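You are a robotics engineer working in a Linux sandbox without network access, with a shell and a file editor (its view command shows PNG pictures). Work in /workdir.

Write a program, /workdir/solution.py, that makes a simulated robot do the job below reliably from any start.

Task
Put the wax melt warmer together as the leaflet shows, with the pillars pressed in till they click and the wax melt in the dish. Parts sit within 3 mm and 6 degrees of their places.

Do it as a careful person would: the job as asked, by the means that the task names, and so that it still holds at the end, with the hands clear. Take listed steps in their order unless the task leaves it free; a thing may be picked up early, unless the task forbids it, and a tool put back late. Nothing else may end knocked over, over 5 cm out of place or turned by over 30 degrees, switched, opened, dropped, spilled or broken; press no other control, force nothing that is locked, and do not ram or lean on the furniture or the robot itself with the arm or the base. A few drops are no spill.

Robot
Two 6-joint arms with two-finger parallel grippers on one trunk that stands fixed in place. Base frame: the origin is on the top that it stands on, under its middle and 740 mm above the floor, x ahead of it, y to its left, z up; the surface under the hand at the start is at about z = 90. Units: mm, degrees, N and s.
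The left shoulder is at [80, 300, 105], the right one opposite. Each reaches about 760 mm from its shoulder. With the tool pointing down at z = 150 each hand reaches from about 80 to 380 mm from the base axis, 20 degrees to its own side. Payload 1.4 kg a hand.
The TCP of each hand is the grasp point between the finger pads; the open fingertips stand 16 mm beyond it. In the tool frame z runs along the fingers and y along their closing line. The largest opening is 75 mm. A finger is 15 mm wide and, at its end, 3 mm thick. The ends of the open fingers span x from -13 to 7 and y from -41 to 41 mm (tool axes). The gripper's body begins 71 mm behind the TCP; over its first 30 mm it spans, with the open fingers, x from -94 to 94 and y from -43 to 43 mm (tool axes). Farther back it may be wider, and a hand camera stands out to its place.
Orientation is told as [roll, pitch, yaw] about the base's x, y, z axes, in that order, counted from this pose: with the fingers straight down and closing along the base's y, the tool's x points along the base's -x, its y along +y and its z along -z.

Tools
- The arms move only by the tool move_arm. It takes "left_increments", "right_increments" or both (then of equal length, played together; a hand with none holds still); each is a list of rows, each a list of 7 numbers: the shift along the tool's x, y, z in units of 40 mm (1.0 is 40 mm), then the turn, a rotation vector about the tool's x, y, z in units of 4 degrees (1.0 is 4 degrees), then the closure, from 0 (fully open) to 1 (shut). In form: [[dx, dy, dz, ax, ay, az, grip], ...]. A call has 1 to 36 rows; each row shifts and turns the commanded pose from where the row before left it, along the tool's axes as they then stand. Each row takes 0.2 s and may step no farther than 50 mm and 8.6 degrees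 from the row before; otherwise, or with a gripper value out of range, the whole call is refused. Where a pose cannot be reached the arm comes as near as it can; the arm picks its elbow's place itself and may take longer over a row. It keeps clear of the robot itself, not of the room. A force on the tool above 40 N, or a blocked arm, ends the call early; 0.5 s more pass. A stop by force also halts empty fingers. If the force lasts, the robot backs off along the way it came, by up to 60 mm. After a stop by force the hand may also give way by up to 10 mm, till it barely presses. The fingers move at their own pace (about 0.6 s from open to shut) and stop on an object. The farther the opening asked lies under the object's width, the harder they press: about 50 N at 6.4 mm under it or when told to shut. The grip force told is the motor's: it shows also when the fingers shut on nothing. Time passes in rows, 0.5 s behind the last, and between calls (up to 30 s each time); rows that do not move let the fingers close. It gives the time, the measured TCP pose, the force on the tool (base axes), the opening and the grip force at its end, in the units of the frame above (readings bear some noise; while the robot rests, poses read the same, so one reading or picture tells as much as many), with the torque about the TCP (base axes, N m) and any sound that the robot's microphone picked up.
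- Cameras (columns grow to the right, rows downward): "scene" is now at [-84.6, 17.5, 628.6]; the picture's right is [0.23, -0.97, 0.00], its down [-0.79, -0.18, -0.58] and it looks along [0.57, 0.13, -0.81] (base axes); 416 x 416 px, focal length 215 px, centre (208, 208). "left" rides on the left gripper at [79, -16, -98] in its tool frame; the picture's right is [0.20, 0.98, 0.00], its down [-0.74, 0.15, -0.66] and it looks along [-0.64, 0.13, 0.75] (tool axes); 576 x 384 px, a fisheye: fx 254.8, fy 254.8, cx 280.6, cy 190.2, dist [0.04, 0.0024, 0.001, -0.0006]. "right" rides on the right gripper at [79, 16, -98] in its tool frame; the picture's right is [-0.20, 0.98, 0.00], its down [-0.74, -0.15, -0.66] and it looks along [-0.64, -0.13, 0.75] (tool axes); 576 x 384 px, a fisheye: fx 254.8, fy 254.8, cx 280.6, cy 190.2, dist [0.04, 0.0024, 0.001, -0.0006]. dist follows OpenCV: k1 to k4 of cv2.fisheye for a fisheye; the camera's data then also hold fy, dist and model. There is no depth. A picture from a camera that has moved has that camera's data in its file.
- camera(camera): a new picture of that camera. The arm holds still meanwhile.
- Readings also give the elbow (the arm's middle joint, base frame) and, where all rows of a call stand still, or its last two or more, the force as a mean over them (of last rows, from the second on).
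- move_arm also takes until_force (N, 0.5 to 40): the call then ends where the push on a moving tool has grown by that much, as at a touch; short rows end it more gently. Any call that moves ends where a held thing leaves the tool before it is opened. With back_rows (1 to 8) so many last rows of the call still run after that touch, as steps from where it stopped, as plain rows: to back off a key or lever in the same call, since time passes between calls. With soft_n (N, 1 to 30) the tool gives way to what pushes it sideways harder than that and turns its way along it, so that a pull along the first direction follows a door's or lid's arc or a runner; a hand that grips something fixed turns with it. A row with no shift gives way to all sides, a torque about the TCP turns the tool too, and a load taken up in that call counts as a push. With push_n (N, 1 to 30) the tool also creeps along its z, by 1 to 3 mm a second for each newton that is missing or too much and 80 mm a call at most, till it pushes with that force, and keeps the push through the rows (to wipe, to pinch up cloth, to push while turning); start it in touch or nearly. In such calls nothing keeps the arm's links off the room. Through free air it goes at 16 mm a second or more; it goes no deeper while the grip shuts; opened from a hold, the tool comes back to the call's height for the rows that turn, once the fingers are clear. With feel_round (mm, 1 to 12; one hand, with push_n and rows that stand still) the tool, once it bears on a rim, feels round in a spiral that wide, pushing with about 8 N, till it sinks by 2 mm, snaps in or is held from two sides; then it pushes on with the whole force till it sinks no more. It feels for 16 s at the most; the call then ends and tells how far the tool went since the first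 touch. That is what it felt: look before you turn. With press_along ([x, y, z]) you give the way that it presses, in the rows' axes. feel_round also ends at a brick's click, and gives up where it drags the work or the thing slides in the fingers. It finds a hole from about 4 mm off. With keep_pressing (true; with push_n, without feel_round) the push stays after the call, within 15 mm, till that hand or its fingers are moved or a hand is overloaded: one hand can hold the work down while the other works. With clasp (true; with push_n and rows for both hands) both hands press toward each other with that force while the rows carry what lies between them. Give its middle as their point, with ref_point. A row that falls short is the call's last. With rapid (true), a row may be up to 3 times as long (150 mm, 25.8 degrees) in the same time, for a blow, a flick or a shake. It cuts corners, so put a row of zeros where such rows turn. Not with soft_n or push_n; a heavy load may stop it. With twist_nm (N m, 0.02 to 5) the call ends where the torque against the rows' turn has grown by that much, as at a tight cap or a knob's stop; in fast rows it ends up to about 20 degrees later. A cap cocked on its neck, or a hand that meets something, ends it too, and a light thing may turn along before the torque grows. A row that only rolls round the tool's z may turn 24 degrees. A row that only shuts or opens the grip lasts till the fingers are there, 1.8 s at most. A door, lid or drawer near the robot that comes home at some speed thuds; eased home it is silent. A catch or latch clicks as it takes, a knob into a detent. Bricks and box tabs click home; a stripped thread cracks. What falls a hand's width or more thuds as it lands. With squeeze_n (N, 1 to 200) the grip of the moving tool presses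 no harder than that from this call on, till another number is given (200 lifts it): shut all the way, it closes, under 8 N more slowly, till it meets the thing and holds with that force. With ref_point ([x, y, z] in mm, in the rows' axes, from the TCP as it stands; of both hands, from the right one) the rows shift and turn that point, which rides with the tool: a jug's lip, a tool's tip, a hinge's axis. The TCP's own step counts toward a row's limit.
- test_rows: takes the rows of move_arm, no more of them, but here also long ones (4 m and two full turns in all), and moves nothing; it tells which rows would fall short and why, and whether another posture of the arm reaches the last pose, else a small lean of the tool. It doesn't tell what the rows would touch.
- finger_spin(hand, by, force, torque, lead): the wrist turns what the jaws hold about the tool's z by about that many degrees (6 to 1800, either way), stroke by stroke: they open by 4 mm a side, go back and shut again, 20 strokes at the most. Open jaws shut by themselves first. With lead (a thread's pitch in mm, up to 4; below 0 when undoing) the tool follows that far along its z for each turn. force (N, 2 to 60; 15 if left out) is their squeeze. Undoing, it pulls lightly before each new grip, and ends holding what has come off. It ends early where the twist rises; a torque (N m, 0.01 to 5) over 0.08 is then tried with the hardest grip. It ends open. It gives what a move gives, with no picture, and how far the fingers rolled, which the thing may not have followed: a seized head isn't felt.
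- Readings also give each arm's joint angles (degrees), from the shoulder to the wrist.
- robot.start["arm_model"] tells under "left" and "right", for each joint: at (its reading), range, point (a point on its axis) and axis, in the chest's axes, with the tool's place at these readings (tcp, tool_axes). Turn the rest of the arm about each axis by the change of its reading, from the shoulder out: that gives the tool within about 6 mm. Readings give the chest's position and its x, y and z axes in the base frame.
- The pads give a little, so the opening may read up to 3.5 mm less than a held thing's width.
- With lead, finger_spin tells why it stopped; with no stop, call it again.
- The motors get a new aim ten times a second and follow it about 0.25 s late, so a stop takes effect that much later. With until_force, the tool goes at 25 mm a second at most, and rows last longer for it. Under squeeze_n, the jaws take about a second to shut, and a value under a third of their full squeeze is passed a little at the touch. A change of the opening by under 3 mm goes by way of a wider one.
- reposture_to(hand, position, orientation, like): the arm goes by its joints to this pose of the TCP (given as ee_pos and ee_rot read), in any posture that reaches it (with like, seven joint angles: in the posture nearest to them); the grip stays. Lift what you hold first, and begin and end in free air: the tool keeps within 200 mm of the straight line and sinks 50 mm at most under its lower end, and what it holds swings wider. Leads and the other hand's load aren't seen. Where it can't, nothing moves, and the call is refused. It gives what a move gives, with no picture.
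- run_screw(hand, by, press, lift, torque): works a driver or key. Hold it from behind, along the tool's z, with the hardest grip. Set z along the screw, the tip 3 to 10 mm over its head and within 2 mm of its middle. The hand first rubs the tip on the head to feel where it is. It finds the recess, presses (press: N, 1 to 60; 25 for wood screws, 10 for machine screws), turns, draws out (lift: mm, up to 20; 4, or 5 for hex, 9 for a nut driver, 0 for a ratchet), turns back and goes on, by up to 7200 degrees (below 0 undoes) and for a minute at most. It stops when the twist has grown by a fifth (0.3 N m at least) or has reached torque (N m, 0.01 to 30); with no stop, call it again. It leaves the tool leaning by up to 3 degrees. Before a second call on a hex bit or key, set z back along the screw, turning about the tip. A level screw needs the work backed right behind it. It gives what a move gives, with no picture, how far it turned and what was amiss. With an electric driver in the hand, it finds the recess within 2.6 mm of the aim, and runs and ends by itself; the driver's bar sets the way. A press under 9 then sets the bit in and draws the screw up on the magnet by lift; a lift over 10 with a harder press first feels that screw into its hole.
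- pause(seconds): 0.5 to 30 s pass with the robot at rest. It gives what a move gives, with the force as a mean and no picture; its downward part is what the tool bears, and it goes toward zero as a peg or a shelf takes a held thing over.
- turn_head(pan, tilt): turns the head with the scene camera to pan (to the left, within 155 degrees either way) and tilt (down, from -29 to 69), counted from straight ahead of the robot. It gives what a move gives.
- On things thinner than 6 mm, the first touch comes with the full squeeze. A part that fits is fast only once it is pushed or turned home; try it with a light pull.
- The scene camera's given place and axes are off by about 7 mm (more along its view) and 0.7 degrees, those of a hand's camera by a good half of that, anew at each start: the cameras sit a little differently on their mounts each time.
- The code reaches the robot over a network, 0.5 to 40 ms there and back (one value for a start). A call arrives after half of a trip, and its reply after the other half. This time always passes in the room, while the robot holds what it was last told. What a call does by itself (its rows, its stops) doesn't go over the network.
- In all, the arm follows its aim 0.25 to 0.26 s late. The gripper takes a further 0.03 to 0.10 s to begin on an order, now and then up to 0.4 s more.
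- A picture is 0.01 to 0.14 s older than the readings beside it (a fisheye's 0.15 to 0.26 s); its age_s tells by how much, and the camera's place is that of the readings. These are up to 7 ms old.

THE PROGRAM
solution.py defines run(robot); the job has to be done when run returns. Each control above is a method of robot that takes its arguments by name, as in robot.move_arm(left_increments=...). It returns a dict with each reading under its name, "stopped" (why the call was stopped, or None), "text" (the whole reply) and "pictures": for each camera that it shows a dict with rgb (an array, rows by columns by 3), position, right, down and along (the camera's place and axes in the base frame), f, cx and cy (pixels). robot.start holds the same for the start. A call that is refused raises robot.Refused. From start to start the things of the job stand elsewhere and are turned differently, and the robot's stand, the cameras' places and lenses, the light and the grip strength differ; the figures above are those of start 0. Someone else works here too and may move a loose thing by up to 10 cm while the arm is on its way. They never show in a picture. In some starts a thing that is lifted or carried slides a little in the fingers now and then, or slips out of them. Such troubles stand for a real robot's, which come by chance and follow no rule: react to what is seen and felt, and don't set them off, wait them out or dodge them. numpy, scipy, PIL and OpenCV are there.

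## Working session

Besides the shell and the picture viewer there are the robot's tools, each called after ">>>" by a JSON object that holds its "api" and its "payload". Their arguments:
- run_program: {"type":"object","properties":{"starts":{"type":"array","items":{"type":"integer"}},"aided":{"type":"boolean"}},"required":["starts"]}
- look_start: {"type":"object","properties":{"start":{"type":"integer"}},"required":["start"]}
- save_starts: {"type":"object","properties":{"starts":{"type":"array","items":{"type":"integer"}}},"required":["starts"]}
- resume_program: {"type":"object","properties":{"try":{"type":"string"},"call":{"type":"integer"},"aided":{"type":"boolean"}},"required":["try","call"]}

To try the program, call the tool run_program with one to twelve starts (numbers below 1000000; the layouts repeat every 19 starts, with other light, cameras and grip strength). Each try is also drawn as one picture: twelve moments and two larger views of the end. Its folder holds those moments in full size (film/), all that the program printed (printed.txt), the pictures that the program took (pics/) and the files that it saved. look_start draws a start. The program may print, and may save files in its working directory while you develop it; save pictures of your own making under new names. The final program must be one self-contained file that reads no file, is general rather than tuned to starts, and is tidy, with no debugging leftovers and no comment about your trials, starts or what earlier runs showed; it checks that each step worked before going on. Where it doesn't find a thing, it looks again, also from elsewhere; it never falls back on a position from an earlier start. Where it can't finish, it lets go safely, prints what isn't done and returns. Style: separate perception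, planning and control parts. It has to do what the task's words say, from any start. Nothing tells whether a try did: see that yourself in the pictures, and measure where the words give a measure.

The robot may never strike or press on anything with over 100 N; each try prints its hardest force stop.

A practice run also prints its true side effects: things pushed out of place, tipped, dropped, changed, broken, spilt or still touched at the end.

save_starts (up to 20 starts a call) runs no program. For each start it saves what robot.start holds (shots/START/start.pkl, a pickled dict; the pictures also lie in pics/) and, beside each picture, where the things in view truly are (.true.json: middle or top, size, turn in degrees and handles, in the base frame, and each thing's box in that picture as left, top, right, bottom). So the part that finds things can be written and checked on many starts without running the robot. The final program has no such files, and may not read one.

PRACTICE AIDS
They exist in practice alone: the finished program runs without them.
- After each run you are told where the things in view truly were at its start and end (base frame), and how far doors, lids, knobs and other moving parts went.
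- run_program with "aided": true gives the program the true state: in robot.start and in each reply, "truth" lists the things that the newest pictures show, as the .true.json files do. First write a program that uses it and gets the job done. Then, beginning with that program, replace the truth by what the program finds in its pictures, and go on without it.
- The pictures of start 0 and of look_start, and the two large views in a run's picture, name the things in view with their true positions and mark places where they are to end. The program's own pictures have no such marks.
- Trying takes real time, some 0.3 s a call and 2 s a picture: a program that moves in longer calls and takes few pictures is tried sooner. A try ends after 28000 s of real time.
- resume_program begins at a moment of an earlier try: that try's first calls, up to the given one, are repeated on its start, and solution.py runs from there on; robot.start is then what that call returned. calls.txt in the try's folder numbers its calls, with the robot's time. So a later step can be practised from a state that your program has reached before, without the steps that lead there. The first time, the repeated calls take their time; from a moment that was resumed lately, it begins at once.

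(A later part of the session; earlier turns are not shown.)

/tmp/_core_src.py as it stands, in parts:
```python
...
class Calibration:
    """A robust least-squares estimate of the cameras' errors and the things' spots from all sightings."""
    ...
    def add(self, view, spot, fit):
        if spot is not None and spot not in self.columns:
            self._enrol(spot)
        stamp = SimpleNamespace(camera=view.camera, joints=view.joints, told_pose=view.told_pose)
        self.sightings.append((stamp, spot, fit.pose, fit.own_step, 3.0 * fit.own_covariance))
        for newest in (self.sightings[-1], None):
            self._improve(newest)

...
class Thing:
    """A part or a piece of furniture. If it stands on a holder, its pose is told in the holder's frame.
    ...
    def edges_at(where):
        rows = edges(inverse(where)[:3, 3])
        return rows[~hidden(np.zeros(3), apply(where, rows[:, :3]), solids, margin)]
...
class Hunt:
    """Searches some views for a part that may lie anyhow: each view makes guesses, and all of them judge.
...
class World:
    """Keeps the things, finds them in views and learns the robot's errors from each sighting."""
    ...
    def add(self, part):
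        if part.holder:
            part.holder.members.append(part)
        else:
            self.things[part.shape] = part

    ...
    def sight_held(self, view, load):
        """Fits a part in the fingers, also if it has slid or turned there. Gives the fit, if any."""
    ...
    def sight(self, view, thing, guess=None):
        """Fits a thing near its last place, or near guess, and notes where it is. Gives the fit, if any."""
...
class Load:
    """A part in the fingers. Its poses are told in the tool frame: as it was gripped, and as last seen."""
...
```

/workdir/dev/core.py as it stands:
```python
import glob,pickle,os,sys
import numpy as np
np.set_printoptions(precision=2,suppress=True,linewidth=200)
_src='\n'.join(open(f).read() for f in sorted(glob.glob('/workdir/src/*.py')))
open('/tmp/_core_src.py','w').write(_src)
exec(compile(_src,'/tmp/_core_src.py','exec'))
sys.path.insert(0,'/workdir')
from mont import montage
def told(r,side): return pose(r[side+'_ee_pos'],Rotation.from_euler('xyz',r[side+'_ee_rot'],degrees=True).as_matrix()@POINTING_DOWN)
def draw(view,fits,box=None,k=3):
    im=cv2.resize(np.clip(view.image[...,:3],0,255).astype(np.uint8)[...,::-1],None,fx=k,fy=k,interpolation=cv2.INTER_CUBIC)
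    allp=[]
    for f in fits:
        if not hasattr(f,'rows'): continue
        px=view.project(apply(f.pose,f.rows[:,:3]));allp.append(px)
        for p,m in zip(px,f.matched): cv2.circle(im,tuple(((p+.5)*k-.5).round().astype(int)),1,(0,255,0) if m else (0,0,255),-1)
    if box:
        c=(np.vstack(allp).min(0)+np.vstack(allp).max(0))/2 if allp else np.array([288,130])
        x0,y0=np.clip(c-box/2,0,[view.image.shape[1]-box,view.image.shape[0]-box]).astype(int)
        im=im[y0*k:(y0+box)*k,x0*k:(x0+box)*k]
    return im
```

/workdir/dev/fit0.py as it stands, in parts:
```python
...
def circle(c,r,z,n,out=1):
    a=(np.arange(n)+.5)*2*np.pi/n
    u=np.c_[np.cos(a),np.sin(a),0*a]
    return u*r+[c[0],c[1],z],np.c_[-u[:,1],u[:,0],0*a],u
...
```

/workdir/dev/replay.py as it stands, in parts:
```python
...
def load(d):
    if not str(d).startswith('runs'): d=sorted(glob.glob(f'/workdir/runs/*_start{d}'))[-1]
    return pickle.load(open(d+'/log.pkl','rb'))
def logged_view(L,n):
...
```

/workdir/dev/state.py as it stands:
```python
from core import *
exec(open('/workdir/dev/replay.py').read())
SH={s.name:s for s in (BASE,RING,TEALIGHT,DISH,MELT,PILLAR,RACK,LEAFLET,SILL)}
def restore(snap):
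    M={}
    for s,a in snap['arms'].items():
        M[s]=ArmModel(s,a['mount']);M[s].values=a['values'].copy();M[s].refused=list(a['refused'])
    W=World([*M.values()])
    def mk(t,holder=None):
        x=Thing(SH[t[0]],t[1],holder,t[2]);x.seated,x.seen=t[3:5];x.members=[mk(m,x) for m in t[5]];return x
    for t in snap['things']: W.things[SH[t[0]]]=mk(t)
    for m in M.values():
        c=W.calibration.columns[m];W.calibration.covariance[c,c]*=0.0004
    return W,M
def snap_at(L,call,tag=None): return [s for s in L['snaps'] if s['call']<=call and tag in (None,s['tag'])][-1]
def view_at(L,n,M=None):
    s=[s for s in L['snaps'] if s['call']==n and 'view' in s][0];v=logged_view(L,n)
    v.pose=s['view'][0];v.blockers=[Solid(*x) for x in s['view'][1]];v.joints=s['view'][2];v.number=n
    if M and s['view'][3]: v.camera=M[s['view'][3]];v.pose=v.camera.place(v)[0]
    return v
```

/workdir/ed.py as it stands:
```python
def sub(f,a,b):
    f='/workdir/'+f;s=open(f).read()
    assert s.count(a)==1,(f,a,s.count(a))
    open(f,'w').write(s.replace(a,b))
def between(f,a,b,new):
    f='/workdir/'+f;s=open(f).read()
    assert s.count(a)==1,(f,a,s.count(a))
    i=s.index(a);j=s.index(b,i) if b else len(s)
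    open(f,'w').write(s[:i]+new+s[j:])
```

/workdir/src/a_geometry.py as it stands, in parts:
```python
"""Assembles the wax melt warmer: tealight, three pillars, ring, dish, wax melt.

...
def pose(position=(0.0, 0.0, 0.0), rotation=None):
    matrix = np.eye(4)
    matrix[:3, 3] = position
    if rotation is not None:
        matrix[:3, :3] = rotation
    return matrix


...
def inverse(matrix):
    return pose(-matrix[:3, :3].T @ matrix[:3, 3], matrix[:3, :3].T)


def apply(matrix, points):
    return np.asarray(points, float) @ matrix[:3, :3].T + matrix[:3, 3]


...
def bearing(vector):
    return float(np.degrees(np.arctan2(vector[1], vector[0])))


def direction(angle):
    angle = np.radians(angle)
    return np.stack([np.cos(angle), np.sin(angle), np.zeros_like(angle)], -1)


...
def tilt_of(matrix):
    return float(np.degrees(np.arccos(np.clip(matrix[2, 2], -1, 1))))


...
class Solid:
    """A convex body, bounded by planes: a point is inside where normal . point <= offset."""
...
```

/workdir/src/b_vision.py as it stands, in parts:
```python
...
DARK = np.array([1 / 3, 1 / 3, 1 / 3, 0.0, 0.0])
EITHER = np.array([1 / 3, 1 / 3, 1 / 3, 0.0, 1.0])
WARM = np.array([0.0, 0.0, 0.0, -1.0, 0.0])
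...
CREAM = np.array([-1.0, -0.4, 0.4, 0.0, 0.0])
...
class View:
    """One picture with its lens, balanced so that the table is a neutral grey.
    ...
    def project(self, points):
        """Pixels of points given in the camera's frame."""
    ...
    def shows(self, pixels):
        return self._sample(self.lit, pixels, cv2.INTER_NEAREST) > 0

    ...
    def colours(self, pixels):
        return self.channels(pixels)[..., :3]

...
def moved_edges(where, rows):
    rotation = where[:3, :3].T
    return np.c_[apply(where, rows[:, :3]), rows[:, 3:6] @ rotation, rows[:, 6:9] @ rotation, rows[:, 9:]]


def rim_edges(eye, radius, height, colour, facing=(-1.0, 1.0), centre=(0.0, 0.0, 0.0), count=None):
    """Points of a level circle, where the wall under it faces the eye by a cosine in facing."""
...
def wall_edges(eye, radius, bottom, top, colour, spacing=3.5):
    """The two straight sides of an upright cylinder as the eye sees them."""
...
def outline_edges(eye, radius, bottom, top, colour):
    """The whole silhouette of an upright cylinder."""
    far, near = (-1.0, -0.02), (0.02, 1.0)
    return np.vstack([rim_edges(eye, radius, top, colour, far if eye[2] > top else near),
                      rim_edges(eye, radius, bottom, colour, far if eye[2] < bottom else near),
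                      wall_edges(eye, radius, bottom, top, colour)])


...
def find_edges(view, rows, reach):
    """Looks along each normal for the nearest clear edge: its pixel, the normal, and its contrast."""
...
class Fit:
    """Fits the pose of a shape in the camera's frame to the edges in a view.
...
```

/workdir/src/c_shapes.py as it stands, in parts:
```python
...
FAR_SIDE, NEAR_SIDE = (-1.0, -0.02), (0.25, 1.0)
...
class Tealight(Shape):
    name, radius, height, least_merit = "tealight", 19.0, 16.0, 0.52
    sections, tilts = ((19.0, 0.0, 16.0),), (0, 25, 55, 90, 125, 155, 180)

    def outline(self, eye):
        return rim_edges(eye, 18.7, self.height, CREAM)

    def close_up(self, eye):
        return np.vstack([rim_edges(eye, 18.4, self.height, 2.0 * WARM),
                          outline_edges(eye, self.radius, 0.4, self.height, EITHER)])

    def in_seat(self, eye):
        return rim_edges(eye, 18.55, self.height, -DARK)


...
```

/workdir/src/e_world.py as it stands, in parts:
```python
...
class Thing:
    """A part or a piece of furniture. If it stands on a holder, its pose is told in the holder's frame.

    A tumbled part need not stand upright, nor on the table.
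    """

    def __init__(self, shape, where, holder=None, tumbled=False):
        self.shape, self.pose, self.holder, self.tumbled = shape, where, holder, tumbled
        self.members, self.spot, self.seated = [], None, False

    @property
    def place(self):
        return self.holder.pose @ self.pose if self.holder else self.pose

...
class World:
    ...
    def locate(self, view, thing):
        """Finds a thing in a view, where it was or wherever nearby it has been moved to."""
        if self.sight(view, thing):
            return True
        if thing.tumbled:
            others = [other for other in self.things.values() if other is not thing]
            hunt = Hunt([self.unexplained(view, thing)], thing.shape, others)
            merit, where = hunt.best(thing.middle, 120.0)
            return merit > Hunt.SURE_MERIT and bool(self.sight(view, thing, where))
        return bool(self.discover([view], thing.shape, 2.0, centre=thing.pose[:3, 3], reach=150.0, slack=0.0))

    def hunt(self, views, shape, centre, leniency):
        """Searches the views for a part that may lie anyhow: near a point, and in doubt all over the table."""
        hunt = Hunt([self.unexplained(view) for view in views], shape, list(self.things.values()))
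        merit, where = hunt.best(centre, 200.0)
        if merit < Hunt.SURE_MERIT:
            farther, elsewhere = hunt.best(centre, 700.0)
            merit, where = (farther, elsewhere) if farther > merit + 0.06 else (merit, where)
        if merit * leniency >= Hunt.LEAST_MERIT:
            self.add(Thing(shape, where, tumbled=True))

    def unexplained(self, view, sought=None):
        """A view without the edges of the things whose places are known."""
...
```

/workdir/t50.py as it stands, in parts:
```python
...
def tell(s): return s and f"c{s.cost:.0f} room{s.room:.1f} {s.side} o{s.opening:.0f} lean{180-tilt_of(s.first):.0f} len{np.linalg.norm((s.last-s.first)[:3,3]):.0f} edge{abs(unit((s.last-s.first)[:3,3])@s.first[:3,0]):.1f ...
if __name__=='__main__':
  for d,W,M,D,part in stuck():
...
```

```bash
cd /workdir && export OMP_NUM_THREADS=1 && cat dev/replay.py && cat > t53.py <<'EOF'
"""collect close-ups: python t53.py -> dev/near_<shape>.pkl"""
import sys;sys.path.insert(0,'dev')
from state import *
out={}
for d in sorted(glob.glob('runs/02[4-7]_start*')+glob.glob('runs/03[1-9]_start*')):
    L=pickle.load(open(d+'/log.pkl','rb'));S=[s for s in L['snaps']]
    for i,s in enumerate(S):
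        if 'view' not in s or not s['view'][3]: continue
        n=s['call'];names={f[1] for f in L['fits'] if f[0]==n};load=s['arms'][s['view'][3]]['load']
        for name in names:
            if name=='held': key='held '+load[0] if load else None
            elif name=='member': key=None
            else:
                t=[t for t in s['things'] if t[0]==name]
                key=name if t and np.linalg.norm(t[0][1][:3,3]-s['view'][0][:3,3])<230 else None
            if key and ('tealight' in key or 'dish' in key and 'ring' not in key):
                ok=[f[2] for f in L['fits'] if f[0]==n and f[1]==name][0]
                seen=[x[2] for x in L['seen'] if x[0]==n and x[1]==name]
                held=[x for x in L['held'] if x[0]==n]
                out.setdefault(key,[]).append(dict(d=d,n=n,snap=s,call=L['calls'][n],ok=ok,seen=seen[0] if seen else None,held=held[0] if held else None))
for k,v in out.items():
    print(k,len(v),sum(not x['ok'] for x in v));pickle.dump(v,open('dev/near_'+k.replace(' ','_')+'.pkl','wb'))
EOF
python3 t53.py
```

```text
"""helpers to load logged pictures"""
def load(d):
    if not str(d).startswith('runs'): d=sorted(glob.glob(f'/workdir/runs/*_start{d}'))[-1]
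    return pickle.load(open(d+'/log.pkl','rb'))
def logged_view(L,n):
    p=dict(list(L['calls'][n][2]['pictures'].values())[0]);p['rgb']=cv2.imdecode(p['rgb'],1);return View(p)
tealight 221 20
held tealight 302 4
melt dish 221 3
held melt dish 311 1
```

```bash
cd /workdir && export OMP_NUM_THREADS=1 && cat > t54.py <<'EOF'
import sys;sys.path.insert(0,'dev')
from state import *
last=[None]
_f=Fit.__init__
def _fi(s,view,edges_at,*a,**k): _f(s,view,edges_at,*a,**k);last[0]=s;s.edges_at=edges_at
Fit.__init__=_fi
World.place=lambda s,v:None
Calibration.add=lambda *a:None
def mkview(c,M,gain=1.0,blur=0):
    s=c['snap'];p=dict(list(c['call'][2]['pictures'].values())[0]);im=cv2.imdecode(p['rgb'],1).astype(np.float32)
    if blur: im=cv2.GaussianBlur(im,(0,0),blur)
    if gain>1:  # the table's level is brought to gain*200, then clipped
        top=np.percentile(im.max(2),99.9);g=gain*200/np.percentile(im.mean(2),70);im=np.minimum(im*max(g,1),255)
    else: im=im*gain
    p['rgb']=im;v=View(p)
    v.blockers=[Solid(*x) for x in s['view'][1]];v.joints=s['view'][2];v.camera=M[s['view'][3]];v.pose=s['view'][0];v.fingers=v.blockers[:3]
    return v
def free(name,gain,step=1,blur=0):
    for c in C[name][::step]:
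        W,M=restore(c['snap']);v=mkview(c,M,gain,blur);t=W.things[SH[name]]
        if tilt_of(t.pose)>20: continue
        ref=v.pose@c['seen'] if c['seen'] is not None else None
        if ref is not None and np.linalg.norm(ref[:3,3]-t.pose[:3,3])>8: t.pose=ref
        elif ref is None and not c['d'].startswith('runs/031'): continue
        last[0]=None;ok=W.sight(v,t) is not None;f=last[0]
        yield c,v,f,ok,(inverse(v.pose)[:3,:3]@(t.middle-apply(ref,t.shape.middle)) if ok and ref is not None else np.full(3,np.nan))
def held(name,gain,step=1,blur=0):
    for c in C['held '+name][::step]:
        W,M=restore(c['snap']);v=mkview(c,M,gain,blur);h=c['held'];l=Load(SH[name],h[4],0)
        f=W.sight_held(v,l);ref=h[3]@h[2]
        yield c,v,f or last[0],f is not None,(apply(l.pose,l.shape.middle)-apply(ref,l.shape.middle) if f and c['ok'] else np.full(3,np.nan))
C={k:pickle.load(open('dev/near_'+k.replace(' ','_')+'.pkl','rb')) for k in ('tealight','held tealight','melt dish','held melt dish')}
def report(label,gen):
    R=[(f.share if f else 0,ok,*e) for c,v,f,ok,e in gen];R=np.array(R,float)
    print(f"{label:28s} n {len(R)} bad {int((R[:,1]==0).sum())} share p5 {np.percentile(R[:,0],5):.2f} p50 {np.median(R[:,0]):.2f} bias {np.nanmean(R[:,2:],0)} sd {np.nanstd(R[:,2:],0)} max {np.nanmax(np.abs(R[:,2:])):.1f}",flush=True)
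def m1(s,eye):
    return np.vstack([rim_edges(eye,18.9,16,-DARK,(0.1,1)),rim_edges(eye,18.9,16,CREAM,(-1,-0.02)),
        rim_edges(eye,19,0.4,EITHER,(0.02,1)),wall_edges(eye,19,0.4,16,EITHER)])
def m2(s,eye):
    return np.vstack([rim_edges(eye,18.9,16,-DARK,(0.1,1)),outline_edges(eye,19,0.4,16,EITHER)])
if __name__=='__main__':
    old=Tealight.close_up
    for lab,m in (('old',old),('m1',m1),('m2',m2)):
        Tealight.close_up=m
        for g in (1,1.3):
            report(f'{lab} free {g}',free('tealight',g));report(f'{lab} held {g}',held('tealight',g,3))
EOF
time python3 t54.py
```

```text
old free 1                   n 221 bad 17 share p5 0.33 p50 0.85 bias [ 0.   -0.02  0.07] sd [0.03 0.09 0.4 ] max 3.4
old held 1                   n 101 bad 1 share p5 0.78 p50 0.90 bias [ 0.  0. -0.] sd [0. 0. 0.] max 0.0
old free 1.3                 n 221 bad 130 share p5 0.18 p50 0.51 bias [-0.   -0.03  0.29] sd [0.11 0.13 0.61] max 2.4
old held 1.3                 n 101 bad 21 share p5 0.22 p50 0.80 bias [-0.02 -0.01 -0.01] sd [0.18 0.06 0.28] max 2.0
m1 free 1                    n 221 bad 38 share p5 0.33 p50 0.80 bias [-0.13 -0.29  0.89] sd [0.28 0.37 1.04] max 6.3
m1 held 1                    n 101 bad 6 share p5 0.49 p50 0.80 bias [-0.05 -0.04  0.08] sd [0.23 0.1  0.6 ] max 4.0
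m1 free 1.3                  n 221 bad 46 share p5 0.35 p50 0.73 bias [-0.1  -0.13  0.43] sd [0.31 0.48 1.26] max 7.3
m1 held 1.3                  n 101 bad 9 share p5 0.44 p50 0.78 bias [-0.06 -0.04  0.06] sd [0.24 0.1  0.53] max 3.2
m2 free 1                    n 221 bad 4 share p5 0.63 p50 0.80 bias [-0.14 -0.19  0.63] sd [0.24 0.27 1.02] max 5.8
m2 held 1                    n 101 bad 0 share p5 0.72 p50 0.83 bias [-0.03 -0.05  0.04] sd [0.15 0.07 0.28] max 0.8
m2 free 1.3                  n 221 bad 25 share p5 0.48 p50 0.75 bias [-0.12 -0.06  0.14] sd [0.26 0.33 1.18] max 7.1
m2 held 1.3                  n 101 bad 0 share p5 0.66 p50 0.80 bias [-0.03 -0.05  0.02] sd [0.15 0.08 0.28] max 0.7
real	4m19.743s
user	4m15.425s
sys	0m3.296s
```

```bash
cd /workdir && export OMP_NUM_THREADS=1 && cat >> t54.py <<'EOF'
def tile(v,f,label='',size=120,k=2.4):
    rows=f.edges_at(f.pose);px=v.project(apply(f.pose,rows[:,:3]));found,_,con=find_edges(v,moved_edges(f.pose,rows),2);m=(np.linalg.norm(found-px,axis=1)<1.0)&(con>3)
    x0,y0=np.clip(px.mean(0)-size/2,0,(576-size,384-size)).astype(int)
    im=cv2.resize(np.clip(v.image[y0:y0+size,x0:x0+size,2::-1]*0.9,0,255).astype(np.uint8),None,fx=k,fy=k,interpolation=cv2.INTER_CUBIC)
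    for q,mm in zip(px,m): cv2.circle(im,tuple((((q-(x0,y0))+.5)*k-.5).round().astype(int)),1,(0,255,0) if mm else (0,0,255),-1)
    cv2.putText(im,label,(3,12),0,.42,(0,0,255),1);return im
def sheet(ims,cols=5,name='v/sv.png'):
    ims=ims+[ims[0]*0]*(-len(ims)%cols);cv2.imwrite(name,np.vstack([np.hstack(ims[i:i+cols]) for i in range(0,len(ims),cols)]))
EOF
cat > t55.py <<'EOF'
from t54 import *
Tealight.close_up=m2
R=list(free('tealight',1))
R.sort(key=lambda r:-np.nan_to_num(np.linalg.norm(r[4]),nan=0 if r[3] else 99))
sheet([tile(v,f,f"{c['d'][-3:]} {c['n']} {f.share:.2f} {np.round(e,1)}") for c,v,f,ok,e in R[:15]])
EOF
rm -f v/sv.png; python3 t55.py
```

```text
(no output)
```

View /workdir/v/sv.png

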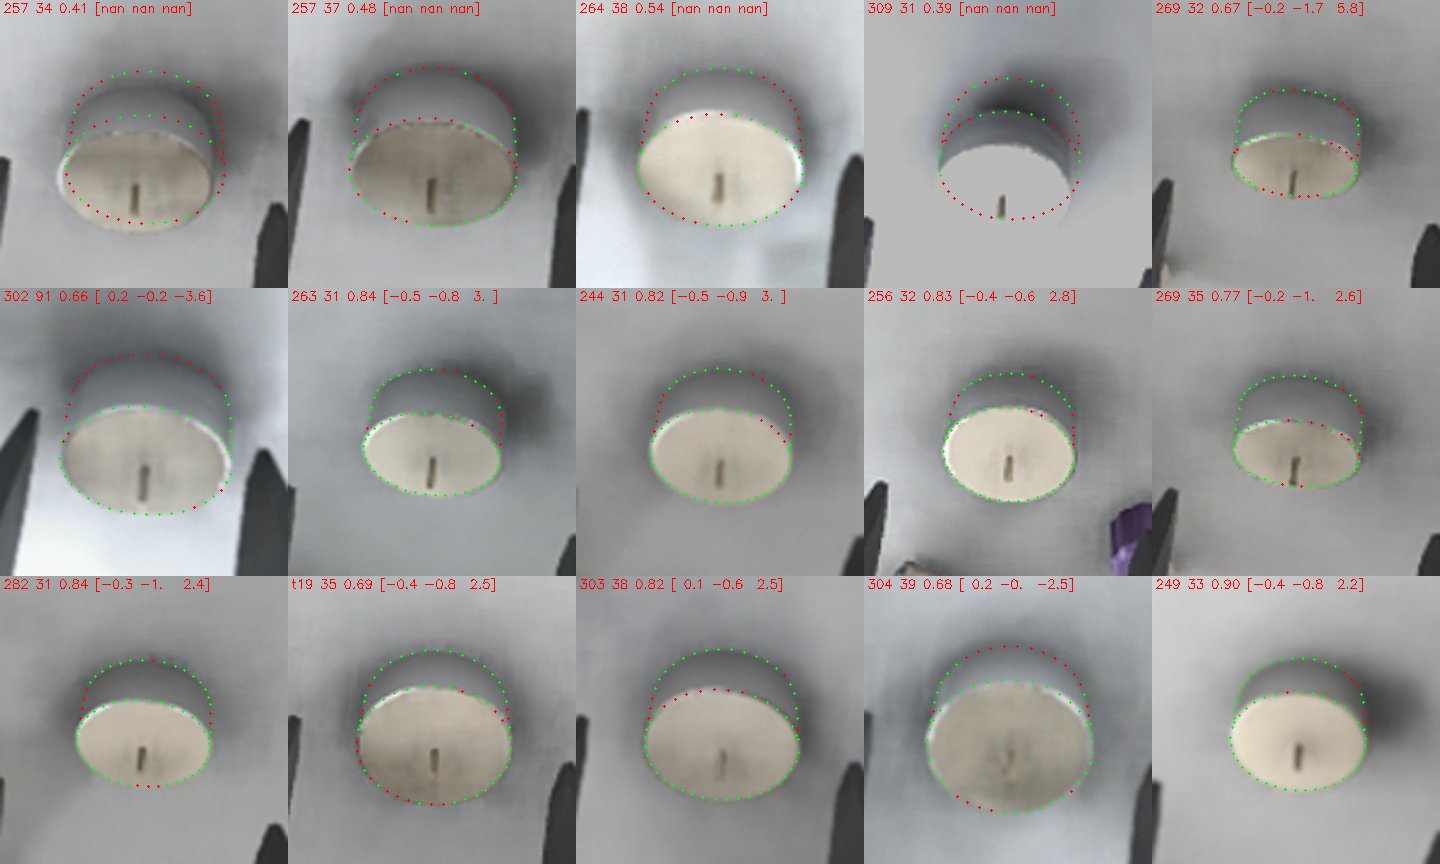

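```bash
cd /workdir && export OMP_NUM_THREADS=1 && cat > t55.py <<'EOF'
from t54 import *
def mk(near,far,rn=18.55,rf=18.45,nf=None):
    def m(s,eye):
        return np.vstack([rim_edges(eye,rn,16,2*WARM-near*DARK,(0.1,1)),rim_edges(eye,rf,16,2*WARM-far*DARK,(-1,0.1),count=nf),outline_edges(eye,19,0.4,16,EITHER)])
    return m
V={'a':(mk(.3,.3),1.0),'b':(mk(.3,0,nf=20),1.2),'c':(mk(.3,.2,18.6,18.5,20),1.25),'d':(mk(.5,.2,18.7,18.5,20),1.25)}
if __name__=='__main__':
  for lab in sys.argv[1]:
    Tealight.close_up,Tealight.tolerance=V[lab]
    for g in (1,1.3):
        report(f'{lab} free {g}',free('tealight',g));report(f'{lab} held {g}',held('tealight',g,6))
EOF
(python3 t55.py ab > /tmp/o1 & python3 t55.py cd > /tmp/o2; wait); cat /tmp/o1 /tmp/o2
```

```text
a free 1                     n 221 bad 2 share p5 0.70 p50 0.87 bias [-0.07 -0.11  0.51] sd [0.15 0.18 0.68] max 4.6
a held 1                     n 51 bad 0 share p5 0.75 p50 0.87 bias [ 0.08 -0.04 -0.14] sd [0.13 0.07 0.21] max 0.8
a free 1.3                   n 221 bad 47 share p5 0.32 p50 0.78 bias [-0.04  0.02  0.1 ] sd [0.18 0.24 0.89] max 3.3
a held 1.3                   n 51 bad 1 share p5 0.59 p50 0.83 bias [ 0.06 -0.07 -0.17] sd [0.12 0.11 0.22] max 0.7
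b free 1                     n 221 bad 1 share p5 0.67 p50 0.88 bias [-0.06 -0.1   0.42] sd [0.13 0.16 0.55] max 3.8
b held 1                     n 51 bad 0 share p5 0.84 p50 0.92 bias [ 0.02 -0.02 -0.04] sd [0.08 0.05 0.13] max 0.3
b free 1.3                   n 221 bad 36 share p5 0.43 p50 0.75 bias [-0.03  0.   -0.03] sd [0.19 0.23 0.98] max 4.0
b held 1.3                   n 51 bad 1 share p5 0.65 p50 0.85 bias [-0.02 -0.04 -0.02] sd [0.15 0.09 0.24] max 0.6
c free 1                     n 221 bad 1 share p5 0.75 p50 0.90 bias [-0.07 -0.15  0.66] sd [0.15 0.2  0.72] max 4.5
c held 1                     n 51 bad 0 share p5 0.85 p50 0.93 bias [ 0.05 -0.03 -0.09] sd [0.11 0.07 0.17] max 0.5
c free 1.3                   n 221 bad 31 share p5 0.49 p50 0.84 bias [-0.04  0.01  0.08] sd [0.2  0.25 0.97] max 3.3
c held 1.3                   n 51 bad 0 share p5 0.66 p50 0.90 bias [ 0.03 -0.06 -0.1 ] sd [0.15 0.09 0.25] max 0.7
d free 1                     n 221 bad 1 share p5 0.75 p50 0.89 bias [-0.09 -0.15  0.68] sd [0.17 0.21 0.78] max 4.6
d held 1                     n 51 bad 0 share p5 0.82 p50 0.91 bias [ 0.06 -0.04 -0.1 ] sd [0.12 0.07 0.21] max 0.6
d free 1.3                   n 221 bad 27 share p5 0.51 p50 0.82 bias [-0.06  0.01  0.09] sd [0.21 0.27 1.07] max 5.9
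d held 1.3                   n 51 bad 0 share p5 0.68 p50 0.89 bias [ 0.03 -0.06 -0.09] sd [0.15 0.1  0.26] max 0.6
```

```bash
cd /workdir && export OMP_NUM_THREADS=1 && cat > t56.py <<'EOF'
"""collect a sample of close-ups of all other shapes"""
import sys;sys.path.insert(0,'dev')
from state import *
out={}
for d in sorted(glob.glob('runs/02[4-7]_start*')+glob.glob('runs/03[1-9]_start*')):
    L=pickle.load(open(d+'/log.pkl','rb'));mine={}
    for s in L['snaps']:
        if 'view' not in s or not s['view'][3]: continue
        n=s['call'];names={f[1] for f in L['fits'] if f[0]==n};load=s['arms'][s['view'][3]]['load']
        for name in names:
            if name=='held': key='held '+load[0] if load else None
            elif name=='member': key=None
            else:
                t=[t for t in s['things'] if t[0]==name]
                key=name if t and np.linalg.norm(t[0][1][:3,3]-s['view'][0][:3,3])<270 else None
            if key and not('tealight' in key or 'melt dish' in key):
                ok=[f[2] for f in L['fits'] if f[0]==n and f[1]==name][0]
                seen=[x[2] for x in L['seen'] if x[0]==n and x[1]==name];held=[x for x in L['held'] if x[0]==n]
                mine.setdefault(key,[]).append(dict(d=d,n=n,snap=s,call=L['calls'][n],ok=ok,seen=seen[0] if seen else None,held=held[0] if held else None))
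    rng=np.random.default_rng(0)
    for k,v in mine.items(): out.setdefault(k,[]).append(v[rng.integers(len(v))])
for k,v in out.items():
    print(k,len(v),sum(not x['ok'] for x in v));pickle.dump(v,open('dev/near_'+k.replace(' ','_')+'.pkl','wb'))
EOF
python3 t56.py
sed -i "s/^C={k:pickle.*/C={f[9:-4].replace('_',' '):pickle.load(open(f,'rb')) for f in glob.glob('dev\/near_*.pkl')}/" t54.py
cat > t57.py <<'EOF'
from t54 import *
for g in map(float,sys.argv[1].split(',')):
    for k in sys.argv[2:] or sorted(C):
        step=len(C[k])//60+1 if len(C[k])>70 else 1
        report(f'{k} {g}',held(k[5:],g,step) if k.startswith('held') else free(k,g,step))
EOF
(python3 t57.py 1 > /tmp/o1 & python3 t57.py 1.3 > /tmp/o2; wait); paste -d'\n' /tmp/o1 /tmp/o2
```

```text
slate base 60 0
pillar rack 59 0
held brass pillar 59 1
brass pillar 5 0
dish ring 58 0
held dish ring 58 0
wax melt 58 1
held wax melt 58 0
brass pillar 1.0             n 1 bad 0 share p5 0.90 p50 0.90 bias [ 0.01 -0.25  0.46] sd [0. 0. 0.] max 0.5
brass pillar 1.3             n 1 bad 0 share p5 0.78 p50 0.78 bias [-0.06 -0.42  0.74] sd [0. 0. 0.] max 0.7
dish ring 1.0                n 58 bad 0 share p5 0.79 p50 0.94 bias [ 0.   -0.01  0.03] sd [0.01 0.01 0.03] max 0.2
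dish ring 1.3                n 58 bad 0 share p5 0.78 p50 0.91 bias [ 0.   -0.05  0.08] sd [0.03 0.05 0.08] max 0.3
held brass pillar 1.0        n 59 bad 0 share p5 0.72 p50 0.85 bias [-0.07  0.01  0.13] sd [0.38 0.07 0.71] max 4.1
held brass pillar 1.3        n 59 bad 0 share p5 0.71 p50 0.84 bias [ 0.06 -0.01 -0.14] sd [0.41 0.08 0.8 ] max 3.4
held dish ring 1.0           n 58 bad 0 share p5 0.73 p50 0.85 bias [ 0. -0. -0.] sd [0. 0. 0.] max 0.0
held dish ring 1.3           n 58 bad 0 share p5 0.73 p50 0.82 bias [-0.06  0.02  0.1 ] sd [0.07 0.06 0.14] max 0.7
held melt dish 1.0           n 52 bad 0 share p5 0.69 p50 0.80 bias [-0.02 -0.01  0.04] sd [0.15 0.05 0.24] max 1.8
held melt dish 1.3           n 52 bad 2 share p5 0.57 p50 0.70 bias [ 0.02 -0.    0.08] sd [0.23 0.08 0.34] max 1.5
held tealight 1.0            n 51 bad 0 share p5 0.80 p50 0.90 bias [ 0. -0. -0.] sd [0. 0. 0.] max 0.0
held tealight 1.3            n 51 bad 9 share p5 0.21 p50 0.73 bias [-0.02 -0.02 -0.04] sd [0.13 0.07 0.18] max 0.4
held wax melt 1.0            n 58 bad 1 share p5 0.83 p50 0.91 bias [-0.22  0.01 -0.12] sd [0.27 0.02 0.15] max 0.6
held wax melt 1.3            n 58 bad 1 share p5 0.83 p50 0.91 bias [-0.21  0.01 -0.15] sd [0.28 0.03 0.16] max 0.6
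melt dish 1.0                n 56 bad 0 share p5 0.70 p50 0.89 bias [ 0.01  0.01 -0.06] sd [0.04 0.04 0.11] max 0.5
melt dish 1.3                n 56 bad 1 share p5 0.60 p50 0.71 bias [ 0.02 -0.23  0.47] sd [0.1  0.3  0.68] max 2.4
pillar rack 1.0              n 59 bad 0 share p5 0.68 p50 0.86 bias [0.01 0.02 0.14] sd [0.07 0.18 0.62] max 2.7
pillar rack 1.3              n 59 bad 0 share p5 0.69 p50 0.84 bias [0.1  0.04 0.19] sd [0.17 0.21 0.71] max 3.0
slate base 1.0               n 60 bad 0 share p5 0.73 p50 0.82 bias [-0.02 -0.01  0.  ] sd [0.04 0.05 0.06] max 0.2
slate base 1.3               n 60 bad 0 share p5 0.70 p50 0.79 bias [ 0.03 -0.16  0.15] sd [0.1  0.17 0.2 ] max 1.2
tealight 1.0                 n 56 bad 5 share p5 0.34 p50 0.85 bias [-0.   -0.03  0.11] sd [0.04 0.14 0.62] max 3.4
tealight 1.3                 n 56 bad 40 share p5 0.14 p50 0.47 bias [-0.   -0.01  0.11] sd [0.07 0.09 0.38] max 1.0
wax melt 1.0                 n 58 bad 0 share p5 0.98 p50 1.00 bias [-0.02  0.16  0.4 ] sd [0.04 0.3  0.59] max 3.9
wax melt 1.3                 n 58 bad 0 share p5 0.96 p50 1.00 bias [0.   0.18 0.37] sd [0.07 0.33 0.59] max 3.8
```

```bash
cd /workdir && export OMP_NUM_THREADS=1 && cat > t58.py <<'EOF'
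from t55 import *
Tealight.close_up,Tealight.tolerance=V['c']
P=[];n=0
zs=np.arange(14,28,1.0);xs=np.arange(-3,3.01,0.5)
for c,v,f,ok,e in free('tealight',1,4):
    if not ok: continue
    eye=inverse(f.pose)[:3,3];side=direction(bearing(eye)+90.0)
    pts=np.array([[side*x+(0,0,z) for x in xs] for z in zs]);L=v.colours(v.project(apply(f.pose,pts))).mean(-1)
    P.append(L/L[:,[0,-1]].mean(1,keepdims=True))
print(xs);
for z,r in zip(zs,np.median(P,0)): print(z,r)
P=np.array(P);k=P[:,4:7].mean(1).argmin(1);print(np.bincount(k))
EOF
python3 t58.py
```

```text
[-3.  -2.5 -2.  -1.5 -1.  -0.5  0.   0.5  1.   1.5  2.   2.5  3. ]
14.0 [0.98 1.   1.   0.99 0.99 0.97 0.97 0.97 0.98 1.   1.01 1.01 1.02]
15.0 [0.98 0.99 1.   0.98 0.94 0.89 0.88 0.92 0.96 1.   1.01 1.02 1.02]
16.0 [0.99 0.99 0.99 0.95 0.84 0.73 0.71 0.77 0.9  0.99 1.01 1.02 1.01]
17.0 [0.99 0.99 0.99 0.93 0.79 0.66 0.64 0.71 0.86 0.97 1.01 1.02 1.01]
18.0 [0.99 0.99 0.99 0.93 0.8  0.67 0.63 0.71 0.86 0.98 1.02 1.02 1.01]
19.0 [0.99 1.   0.98 0.94 0.81 0.68 0.64 0.72 0.86 0.98 1.02 1.01 1.01]
20.0 [0.99 1.   0.98 0.94 0.81 0.7  0.65 0.72 0.86 0.98 1.01 1.01 1.01]
21.0 [1.   1.   0.98 0.94 0.82 0.7  0.65 0.71 0.86 0.97 1.   1.   1.  ]
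22.0 [1.   0.99 0.98 0.93 0.83 0.7  0.65 0.72 0.86 0.96 1.   1.   1.  ]
23.0 [1.   0.99 0.98 0.95 0.84 0.71 0.67 0.72 0.85 0.96 1.   1.01 1.  ]
24.0 [1.   1.   0.99 0.96 0.87 0.76 0.72 0.77 0.87 0.97 1.   1.   1.  ]
25.0 [1.   1.   0.99 0.97 0.92 0.85 0.85 0.87 0.94 0.99 1.   1.   1.  ]
26.0 [1.   1.   1.   0.99 0.97 0.95 0.94 0.96 0.99 1.   1.   1.   1.  ]
27.0 [1.   1.   1.   1.   1.   1.   1.   1.   1.   1.01 1.01 1.   1.  ]
[ 0  0  0  0  0 14 34  7  0  0  0  0  1]
```

```bash
cd /workdir && export OMP_NUM_THREADS=1 && cat > t55.py <<'EOF'
from t54 import *
def mk(near,far,rn,rf,nf,ne,sp):
    def m(s,eye):
        return np.vstack([rim_edges(eye,rn,16,2*WARM-near*DARK,(0.1,1)),rim_edges(eye,rf,16,2*WARM-far*DARK,(-1,0.1),count=nf),
          rim_edges(eye,19,16,EITHER,FAR_SIDE,count=ne),rim_edges(eye,19,0.4,EITHER,(0.02,1)),wall_edges(eye,19,0.4,16,EITHER),wall_edges(eye,0.95,17,24,DARK,sp)])
    return m
V={'a':(mk(.3,.2,18.55,18.45,20,38,1.15),1.25),'b':(mk(.3,.2,18.5,18.4,20,24,1.0),1.25),'c':(mk(.4,.15,18.5,18.4,20,24,1.15),1.25),'d':(mk(.3,.1,18.5,18.4,26,26,1.15),1.15)}
if __name__=='__main__':
  for lab in sys.argv[1]:
    Tealight.close_up,Tealight.tolerance=V[lab]
    for g in (1,1.3):
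        report(f'{lab} free {g}',free('tealight',g));report(f'{lab} held {g}',held('tealight',g,6))
EOF
(python3 t55.py ab > /tmp/o1 & python3 t55.py cd > /tmp/o2; wait); cat /tmp/o1 /tmp/o2
```

```text
a free 1                     n 221 bad 0 share p5 0.76 p50 0.90 bias [-0.05 -0.11  0.41] sd [0.15 0.18 0.66] max 4.1
a held 1                     n 51 bad 0 share p5 0.82 p50 0.92 bias [ 0.04 -0.04 -0.06] sd [0.13 0.07 0.19] max 0.5
a free 1.3                   n 221 bad 8 share p5 0.56 p50 0.82 bias [-0.01 -0.04 -0.07] sd [0.18 0.35 1.17] max 5.9
a held 1.3                   n 51 bad 0 share p5 0.72 p50 0.89 bias [ 0.01 -0.06 -0.08] sd [0.17 0.09 0.27] max 0.6
b free 1                     n 221 bad 0 share p5 0.76 p50 0.90 bias [-0.04 -0.07  0.22] sd [0.16 0.16 0.64] max 3.8
b held 1                     n 51 bad 0 share p5 0.81 p50 0.92 bias [ 0.07 -0.03 -0.09] sd [0.12 0.07 0.19] max 0.6
b free 1.3                   n 221 bad 5 share p5 0.60 p50 0.81 bias [ 0.   -0.05 -0.1 ] sd [0.19 0.29 1.15] max 5.8
b held 1.3                   n 51 bad 0 share p5 0.72 p50 0.89 bias [ 0.06 -0.05 -0.13] sd [0.16 0.09 0.29] max 0.6
c free 1                     n 221 bad 0 share p5 0.71 p50 0.88 bias [-0.04 -0.08  0.21] sd [0.15 0.16 0.65] max 3.8
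c held 1                     n 51 bad 0 share p5 0.81 p50 0.91 bias [ 0.07 -0.03 -0.07] sd [0.14 0.07 0.21] max 0.5
c free 1.3                   n 221 bad 4 share p5 0.58 p50 0.82 bias [ 0.   -0.07 -0.13] sd [0.19 0.31 1.15] max 4.9
c held 1.3                   n 51 bad 0 share p5 0.69 p50 0.87 bias [ 0.05 -0.04 -0.07] sd [0.16 0.09 0.3 ] max 0.6
d free 1                     n 221 bad 0 share p5 0.63 p50 0.88 bias [-0.03 -0.05  0.19] sd [0.14 0.14 0.57] max 3.6
d held 1                     n 51 bad 0 share p5 0.81 p50 0.91 bias [ 0.06 -0.02 -0.06] sd [0.11 0.07 0.17] max 0.4
d free 1.3                   n 221 bad 18 share p5 0.53 p50 0.75 bias [ 0.   -0.05 -0.11] sd [0.17 0.36 1.08] max 6.0
d held 1.3                   n 51 bad 0 share p5 0.65 p50 0.83 bias [ 0.03 -0.03 -0.06] sd [0.15 0.09 0.27] max 0.6
```

```bash
cd /workdir && cat > /tmp/e.py <<'EOF'
exec(open('/workdir/ed.py').read())
A,B,C,D,E,F,G,H=['src/'+n+'.py' for n in 'a_geometry b_vision c_shapes d_calibration e_world f_planning g_control h_job'.split()]
sub(C,'''    name, radius, height, least_merit = "tealight", 19.0, 16.0, 0.52
''','''    name, radius, height, least_merit, tolerance = "tealight", 19.0, 16.0, 0.52, 1.25
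''')
sub(C,'''        return np.vstack([rim_edges(eye, 18.4, self.height, 2.0 * WARM),
                          outline_edges(eye, self.radius, 0.4, self.height, EITHER)])
''','''        """The wax is warmer than what lies round it or, in glaring light, brighter. The wick always shows."""
        return np.vstack([rim_edges(eye, 18.5, self.height, 2.0 * WARM - 0.3 * DARK, (0.1, 1.0)),
                          rim_edges(eye, 18.4, self.height, 2.0 * WARM - 0.2 * DARK, (-1.0, 0.1), count=20),
                          rim_edges(eye, self.radius, self.height, EITHER, FAR_SIDE, count=24),
                          rim_edges(eye, self.radius, 0.4, EITHER, (0.02, 1.0)),
                          wall_edges(eye, self.radius, 0.4, self.height, EITHER),
                          wall_edges(eye, 0.95, 17.0, 24.0, DARK, 1.0)])
''')
sub(E,'''    A tumbled part need not stand upright, nor on the table.
    """
''','''    A tumbled part need not stand upright, nor on the table. A faint one was surely found again just where
    it had been missed, so one poor view does not tell that it is gone.
    """
''')
sub(E,'''        self.members, self.spot, self.seated = [], None, False
''','''        self.members, self.spot, self.seated, self.faint = [], None, False, False
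''')
sub(E,'''            return merit > Hunt.SURE_MERIT and bool(self.sight(view, thing, where))
''','''            return (merit > Hunt.SURE_MERIT and bool(self.sight(view, thing, where))) or thing.faint
''')
sub(E,'''            self.add(Thing(shape, where, tumbled=True))

    def unexplained''','''            part = Thing(shape, where, tumbled=True)
            part.faint = merit > Hunt.SURE_MERIT and np.linalg.norm((part.middle - centre)[:2]) < 6.0
            self.add(part)

    def unexplained''')
EOF
python3 /tmp/e.py; grep -n -B12 -A3 "does not get there" runs/031_start300/dev.txt | cut -c1-230; grep -n -E "TROUBLE|== |HUNT|STROKE|sight #[0-9]+ brass|how|move \(" runs/031_start303/dev.txt | cut -c1-200 | sed -n 5,60p
```

```text
314-#198 move_arm right n=36 t=266.8  [103.3, -57.0, 208.7] F [-0.3, -2.2, -3.1] w 75.1 0.0  
315-#199 move_arm right n=13 t=269.9  [136.6, 192.8, 81.1] F [-1.2, -5.3, -2.2] w 75.1 0.1  
316-#201 picture right
317-    sight #201 melt dish ok  sh 0.97 n 99 sur 2.5 [130.   194.62   0.05] yaw -144.1 tilt 0.3
318-#202 move_arm right n=1 t=272.0  [138.2, 196.5, 81.9] F [-1.3, -1.6, -0.6] w 75.1 0.0  
319-#204 picture right
320-    sight #204 melt dish ok  sh 0.94 n 96 sur 0.9 [130.43 194.47   0.06] yaw -144.2 tilt 0.1
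321-    how [127.  25.   0.   0.]
322-#205 move_arm right n=4 t=274.7  [130.4, 208.1, 57.1] F [0.2, 1.5, 1.2] w 75.1 0.2  
323-#207 picture right
324-    sight #207 melt dish ok  sh 0.83 n 86 sur 0.9 [129.32 194.17   0.06] yaw -144.1 tilt 0.1
325-#208 move_arm right n=2 t=276.6  [129.3, 208.5, 54.4] F [0.8, -1.4, 1.1] w 75.1 0.0  {'right hand out of reach, approached as far as the arm can': "row 1 (row 1: the arm would meet the robot's body; short by 6.0 mm and 0.0 deg
326:!! TROUBLE the right arm does not get there
327-== survey
328-#209 move_arm left n=1 t=277.5  [77.6, 497.3, 191.3] F [1.1, 0.8, 0.4] w 75.1 0.0  
329-#210 move_arm right n=5 t=279.0  [130.3, 209.0, 79.7] F [-1.5, -4.5, -0.9] w 75.1 0.0  
89:    how [68. 10.  0.  0.]
100:== put left tealight
137:== fit_part brass pillar
138:    move ('left', array([464., 312.,  11.]), array([411., 147.,  11.]))
139:== take left brass pillar brass pillar
144:    how [17. 15.  0.  0.]
155:== put left brass pillar
184:== fit_part brass pillar
185:    move ('left', array([500., 340.,  11.]), array([381., 216.,  11.]))
186:== take left brass pillar brass pillar
191:    how [20. 15.  0.  0.]
202:== put left brass pillar
224:== fit_part brass pillar
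225:    move ('left', array([537., 365.,  10.]), array([337., 155.,  11.]))
226:== take left brass pillar brass pillar
231:    how [ 8. 20.  0.  0.]
242:== put left brass pillar
244:!! TROUBLE the brass pillar slipped out of the fingers
245:== survey
307:== hunt brass pillar  
308:!! TROUBLE the right hand finds no place to look from
372:    HUNT brass pillar reach 200.0 at [282. 308.   0.]: 0.70 mid [290.2 328.4   7.9] axis [-0.98 -0.18  0.  ]
373:== fit_part brass pillar
374:    move ('left', array([338., 337.,   8.]), array([337., 155.,  11.]))
375:== take left brass pillar brass pillar
379:    sight #197 brass pillar BAD sh 0.00 n 0 sur 0.0 
386:    HUNT brass pillar reach 120.0 at [290. 328.   8.]: 0.51 mid [238.6 285.5   8.2] axis [-0.97  0.26  0.  ]
387:    sight #197 brass pillar ok  sh 0.79 n 57 sur 1.4 mid [239.1 285.    7.7] axis [-0.96  0.27 -0.  ]
391:    sight #201 brass pillar ok  sh 0.71 n 52 sur 1.2 mid [237.9 284.5   7.3] axis [-0.97  0.25  0.  ]
394:    sight #204 brass pillar ok  sh 0.80 n 59 sur 1.0 mid [253.6 261.1  -3.4] axis [ 0.99 -0.03  0.12]
395:!! TROUBLE the brass pillar is out of the left hand's reach
396:== survey
458:== fit_part brass pillar
460:== shove brass pillar
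461:    STROKE None
462:== lose brass pillar
463:!! TROUBLE the brass pillar or its place is out of reach
464:== survey
524:== hunt brass pillar  
588:    HUNT brass pillar reach 200.0 at [253. 263.  -0.]: 0.70 mid [235.9 286.9   8.1] axis [-0.96  0.27  0.  ]
589:== fit_part brass pillar
590:    move ('left', array([283., 274.,   8.]), array([395.,  35.,   7.]))
591:== take left brass pillar brass pillar
595:    sight #280 brass pillar ok  sh 0.93 n 77 sur 0.4 mid [235.2 287.1   7.6] axis [-0.96  0.27 -0.  ]
596:    how [-16. -12.   0.   0.]
599:    sight #283 brass pillar ok  sh 0.93 n 77 sur 0.6 mid [235.5 287.    7.7] axis [-0.96  0.27 -0.  ]
602:    sight #286 brass pillar ok  sh 0.88 n 74 sur 0.6 mid [235.6 287.1   7.5] axis [-0.96  0.26 -0.  ]
607:== lay_down left brass pillar
617:    sight #300 brass pillar ok  sh 0.92 n 59 sur 0.6 mid [362.7  -3.2   7.1] axis [-0.7  -0.71 -0.  ]
618:== fit_part brass pillar
619:    move ('left', array([397.,  32.,   7.]), array([337., 155.,  11.]))
620:== take left brass pillar brass pillar
624:    sight #304 brass pillar ok  sh 0.79 n 49 sur 1.2 mid [363.4  -4.1   7.4] axis [-0.7  -0.71 -0.  ]
625:    how [ 45.  40.   0. -22.]
628:    sight #307 brass pillar ok  sh 0.63 n 34 sur 0.9 mid [363.3  -3.9   7.2] axis [-0.7  -0.71  0.  ]
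631:    sight #310 brass pillar ok  sh 0.63 n 34 sur 0.8 mid [363.5  -3.9   7.2] axis [-0.7  -0.71 -0.  ]
```

```bash
cd /workdir && export OMP_NUM_THREADS=1; sed -n 376,395p runs/031_start303/dev.txt | cut -c1-200; rm -f v/sv.png; python3 sv.py 303 201,204 288 192 576 384 1.2
```

```text
#194 move_arm left n=1 t=306.7  [78.2, 490.9, 189.2] F [0.8, 1.1, 0.3] w 53.0 0.0  
#195 move_arm left n=32 t=313.7  [251.2, 348.8, 56.6] F [-0.7, 0.8, 1.8] w 53.0 0.0  
#197 picture left
    sight #197 brass pillar BAD sh 0.00 n 0 sur 0.0 
      guessR #197 mid [237.7 286.4   7.5] axis [-0.97  0.26  0.  ] -> 0.51 mid [238.6 285.5   8.2] axis [-0.97  0.26  0.  ]
      guessR #197 mid [258.7 279.4   7.5] axis [ 0.94 -0.34  0.  ] -> 0.48 mid [240.9 288.4   7.1] axis [ 0.95 -0.3  -0.  ]
      guessR #197 mid [238.6 285.5   8.2] axis [ 0.97 -0.26 -0.  ] -> 0.49 mid [239.5 290.3   8.2] axis [ 0.95 -0.3  -0.  ]
      guess  #197 mid [353.2 240.9  66.2] axis [ 0.57 -0.42 -0.71] -> 0.22 mid [345.1 246.2  68.8] axis [ 0.73 -0.49 -0.47]
      guess  #197 mid [216.7 317.9  27.5] axis [-0.94  0.35  0.  ] -> 0.23 mid [236.1 292.7   8.4] axis [-0.94  0.34 -0.01]
      guess  #197 mid [236.1 292.7   8.4] axis [ 0.94 -0.34  0.01] -> 0.24 mid [240.1 289.    7.1] axis [ 0.95 -0.3  -0.01]
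    HUNT brass pillar reach 120.0 at [290. 328.   8.]: 0.51 mid [238.6 285.5   8.2] axis [-0.97  0.26  0.  ]
    sight #197 brass pillar ok  sh 0.79 n 57 sur 1.4 mid [239.1 285.    7.7] axis [-0.96  0.27 -0.  ]
#198 move_arm left n=1 t=319.3  [250.9, 348.3, 56.6] F [-0.3, 0.2, 0.2] w 53.0 0.1  
#199 move_arm left n=11 t=322.1  [228.0, 324.9, 51.1] F [1.3, 0.8, 0.7] w 53.0 0.0  
#201 picture left
    sight #201 brass pillar ok  sh 0.71 n 52 sur 1.2 mid [237.9 284.5   7.3] axis [-0.97  0.25  0.  ]
#202 move_arm left n=1 t=324.1  [224.3, 322.9, 50.9] F [1.0, 0.6, -0.2] w 53.0 0.0  
#204 picture left
    sight #204 brass pillar ok  sh 0.80 n 59 sur 1.0 mid [253.6 261.1  -3.4] axis [ 0.99 -0.03  0.12]
!! TROUBLE the brass pillar is out of the left hand's reach
(461, 1382, 3)
```

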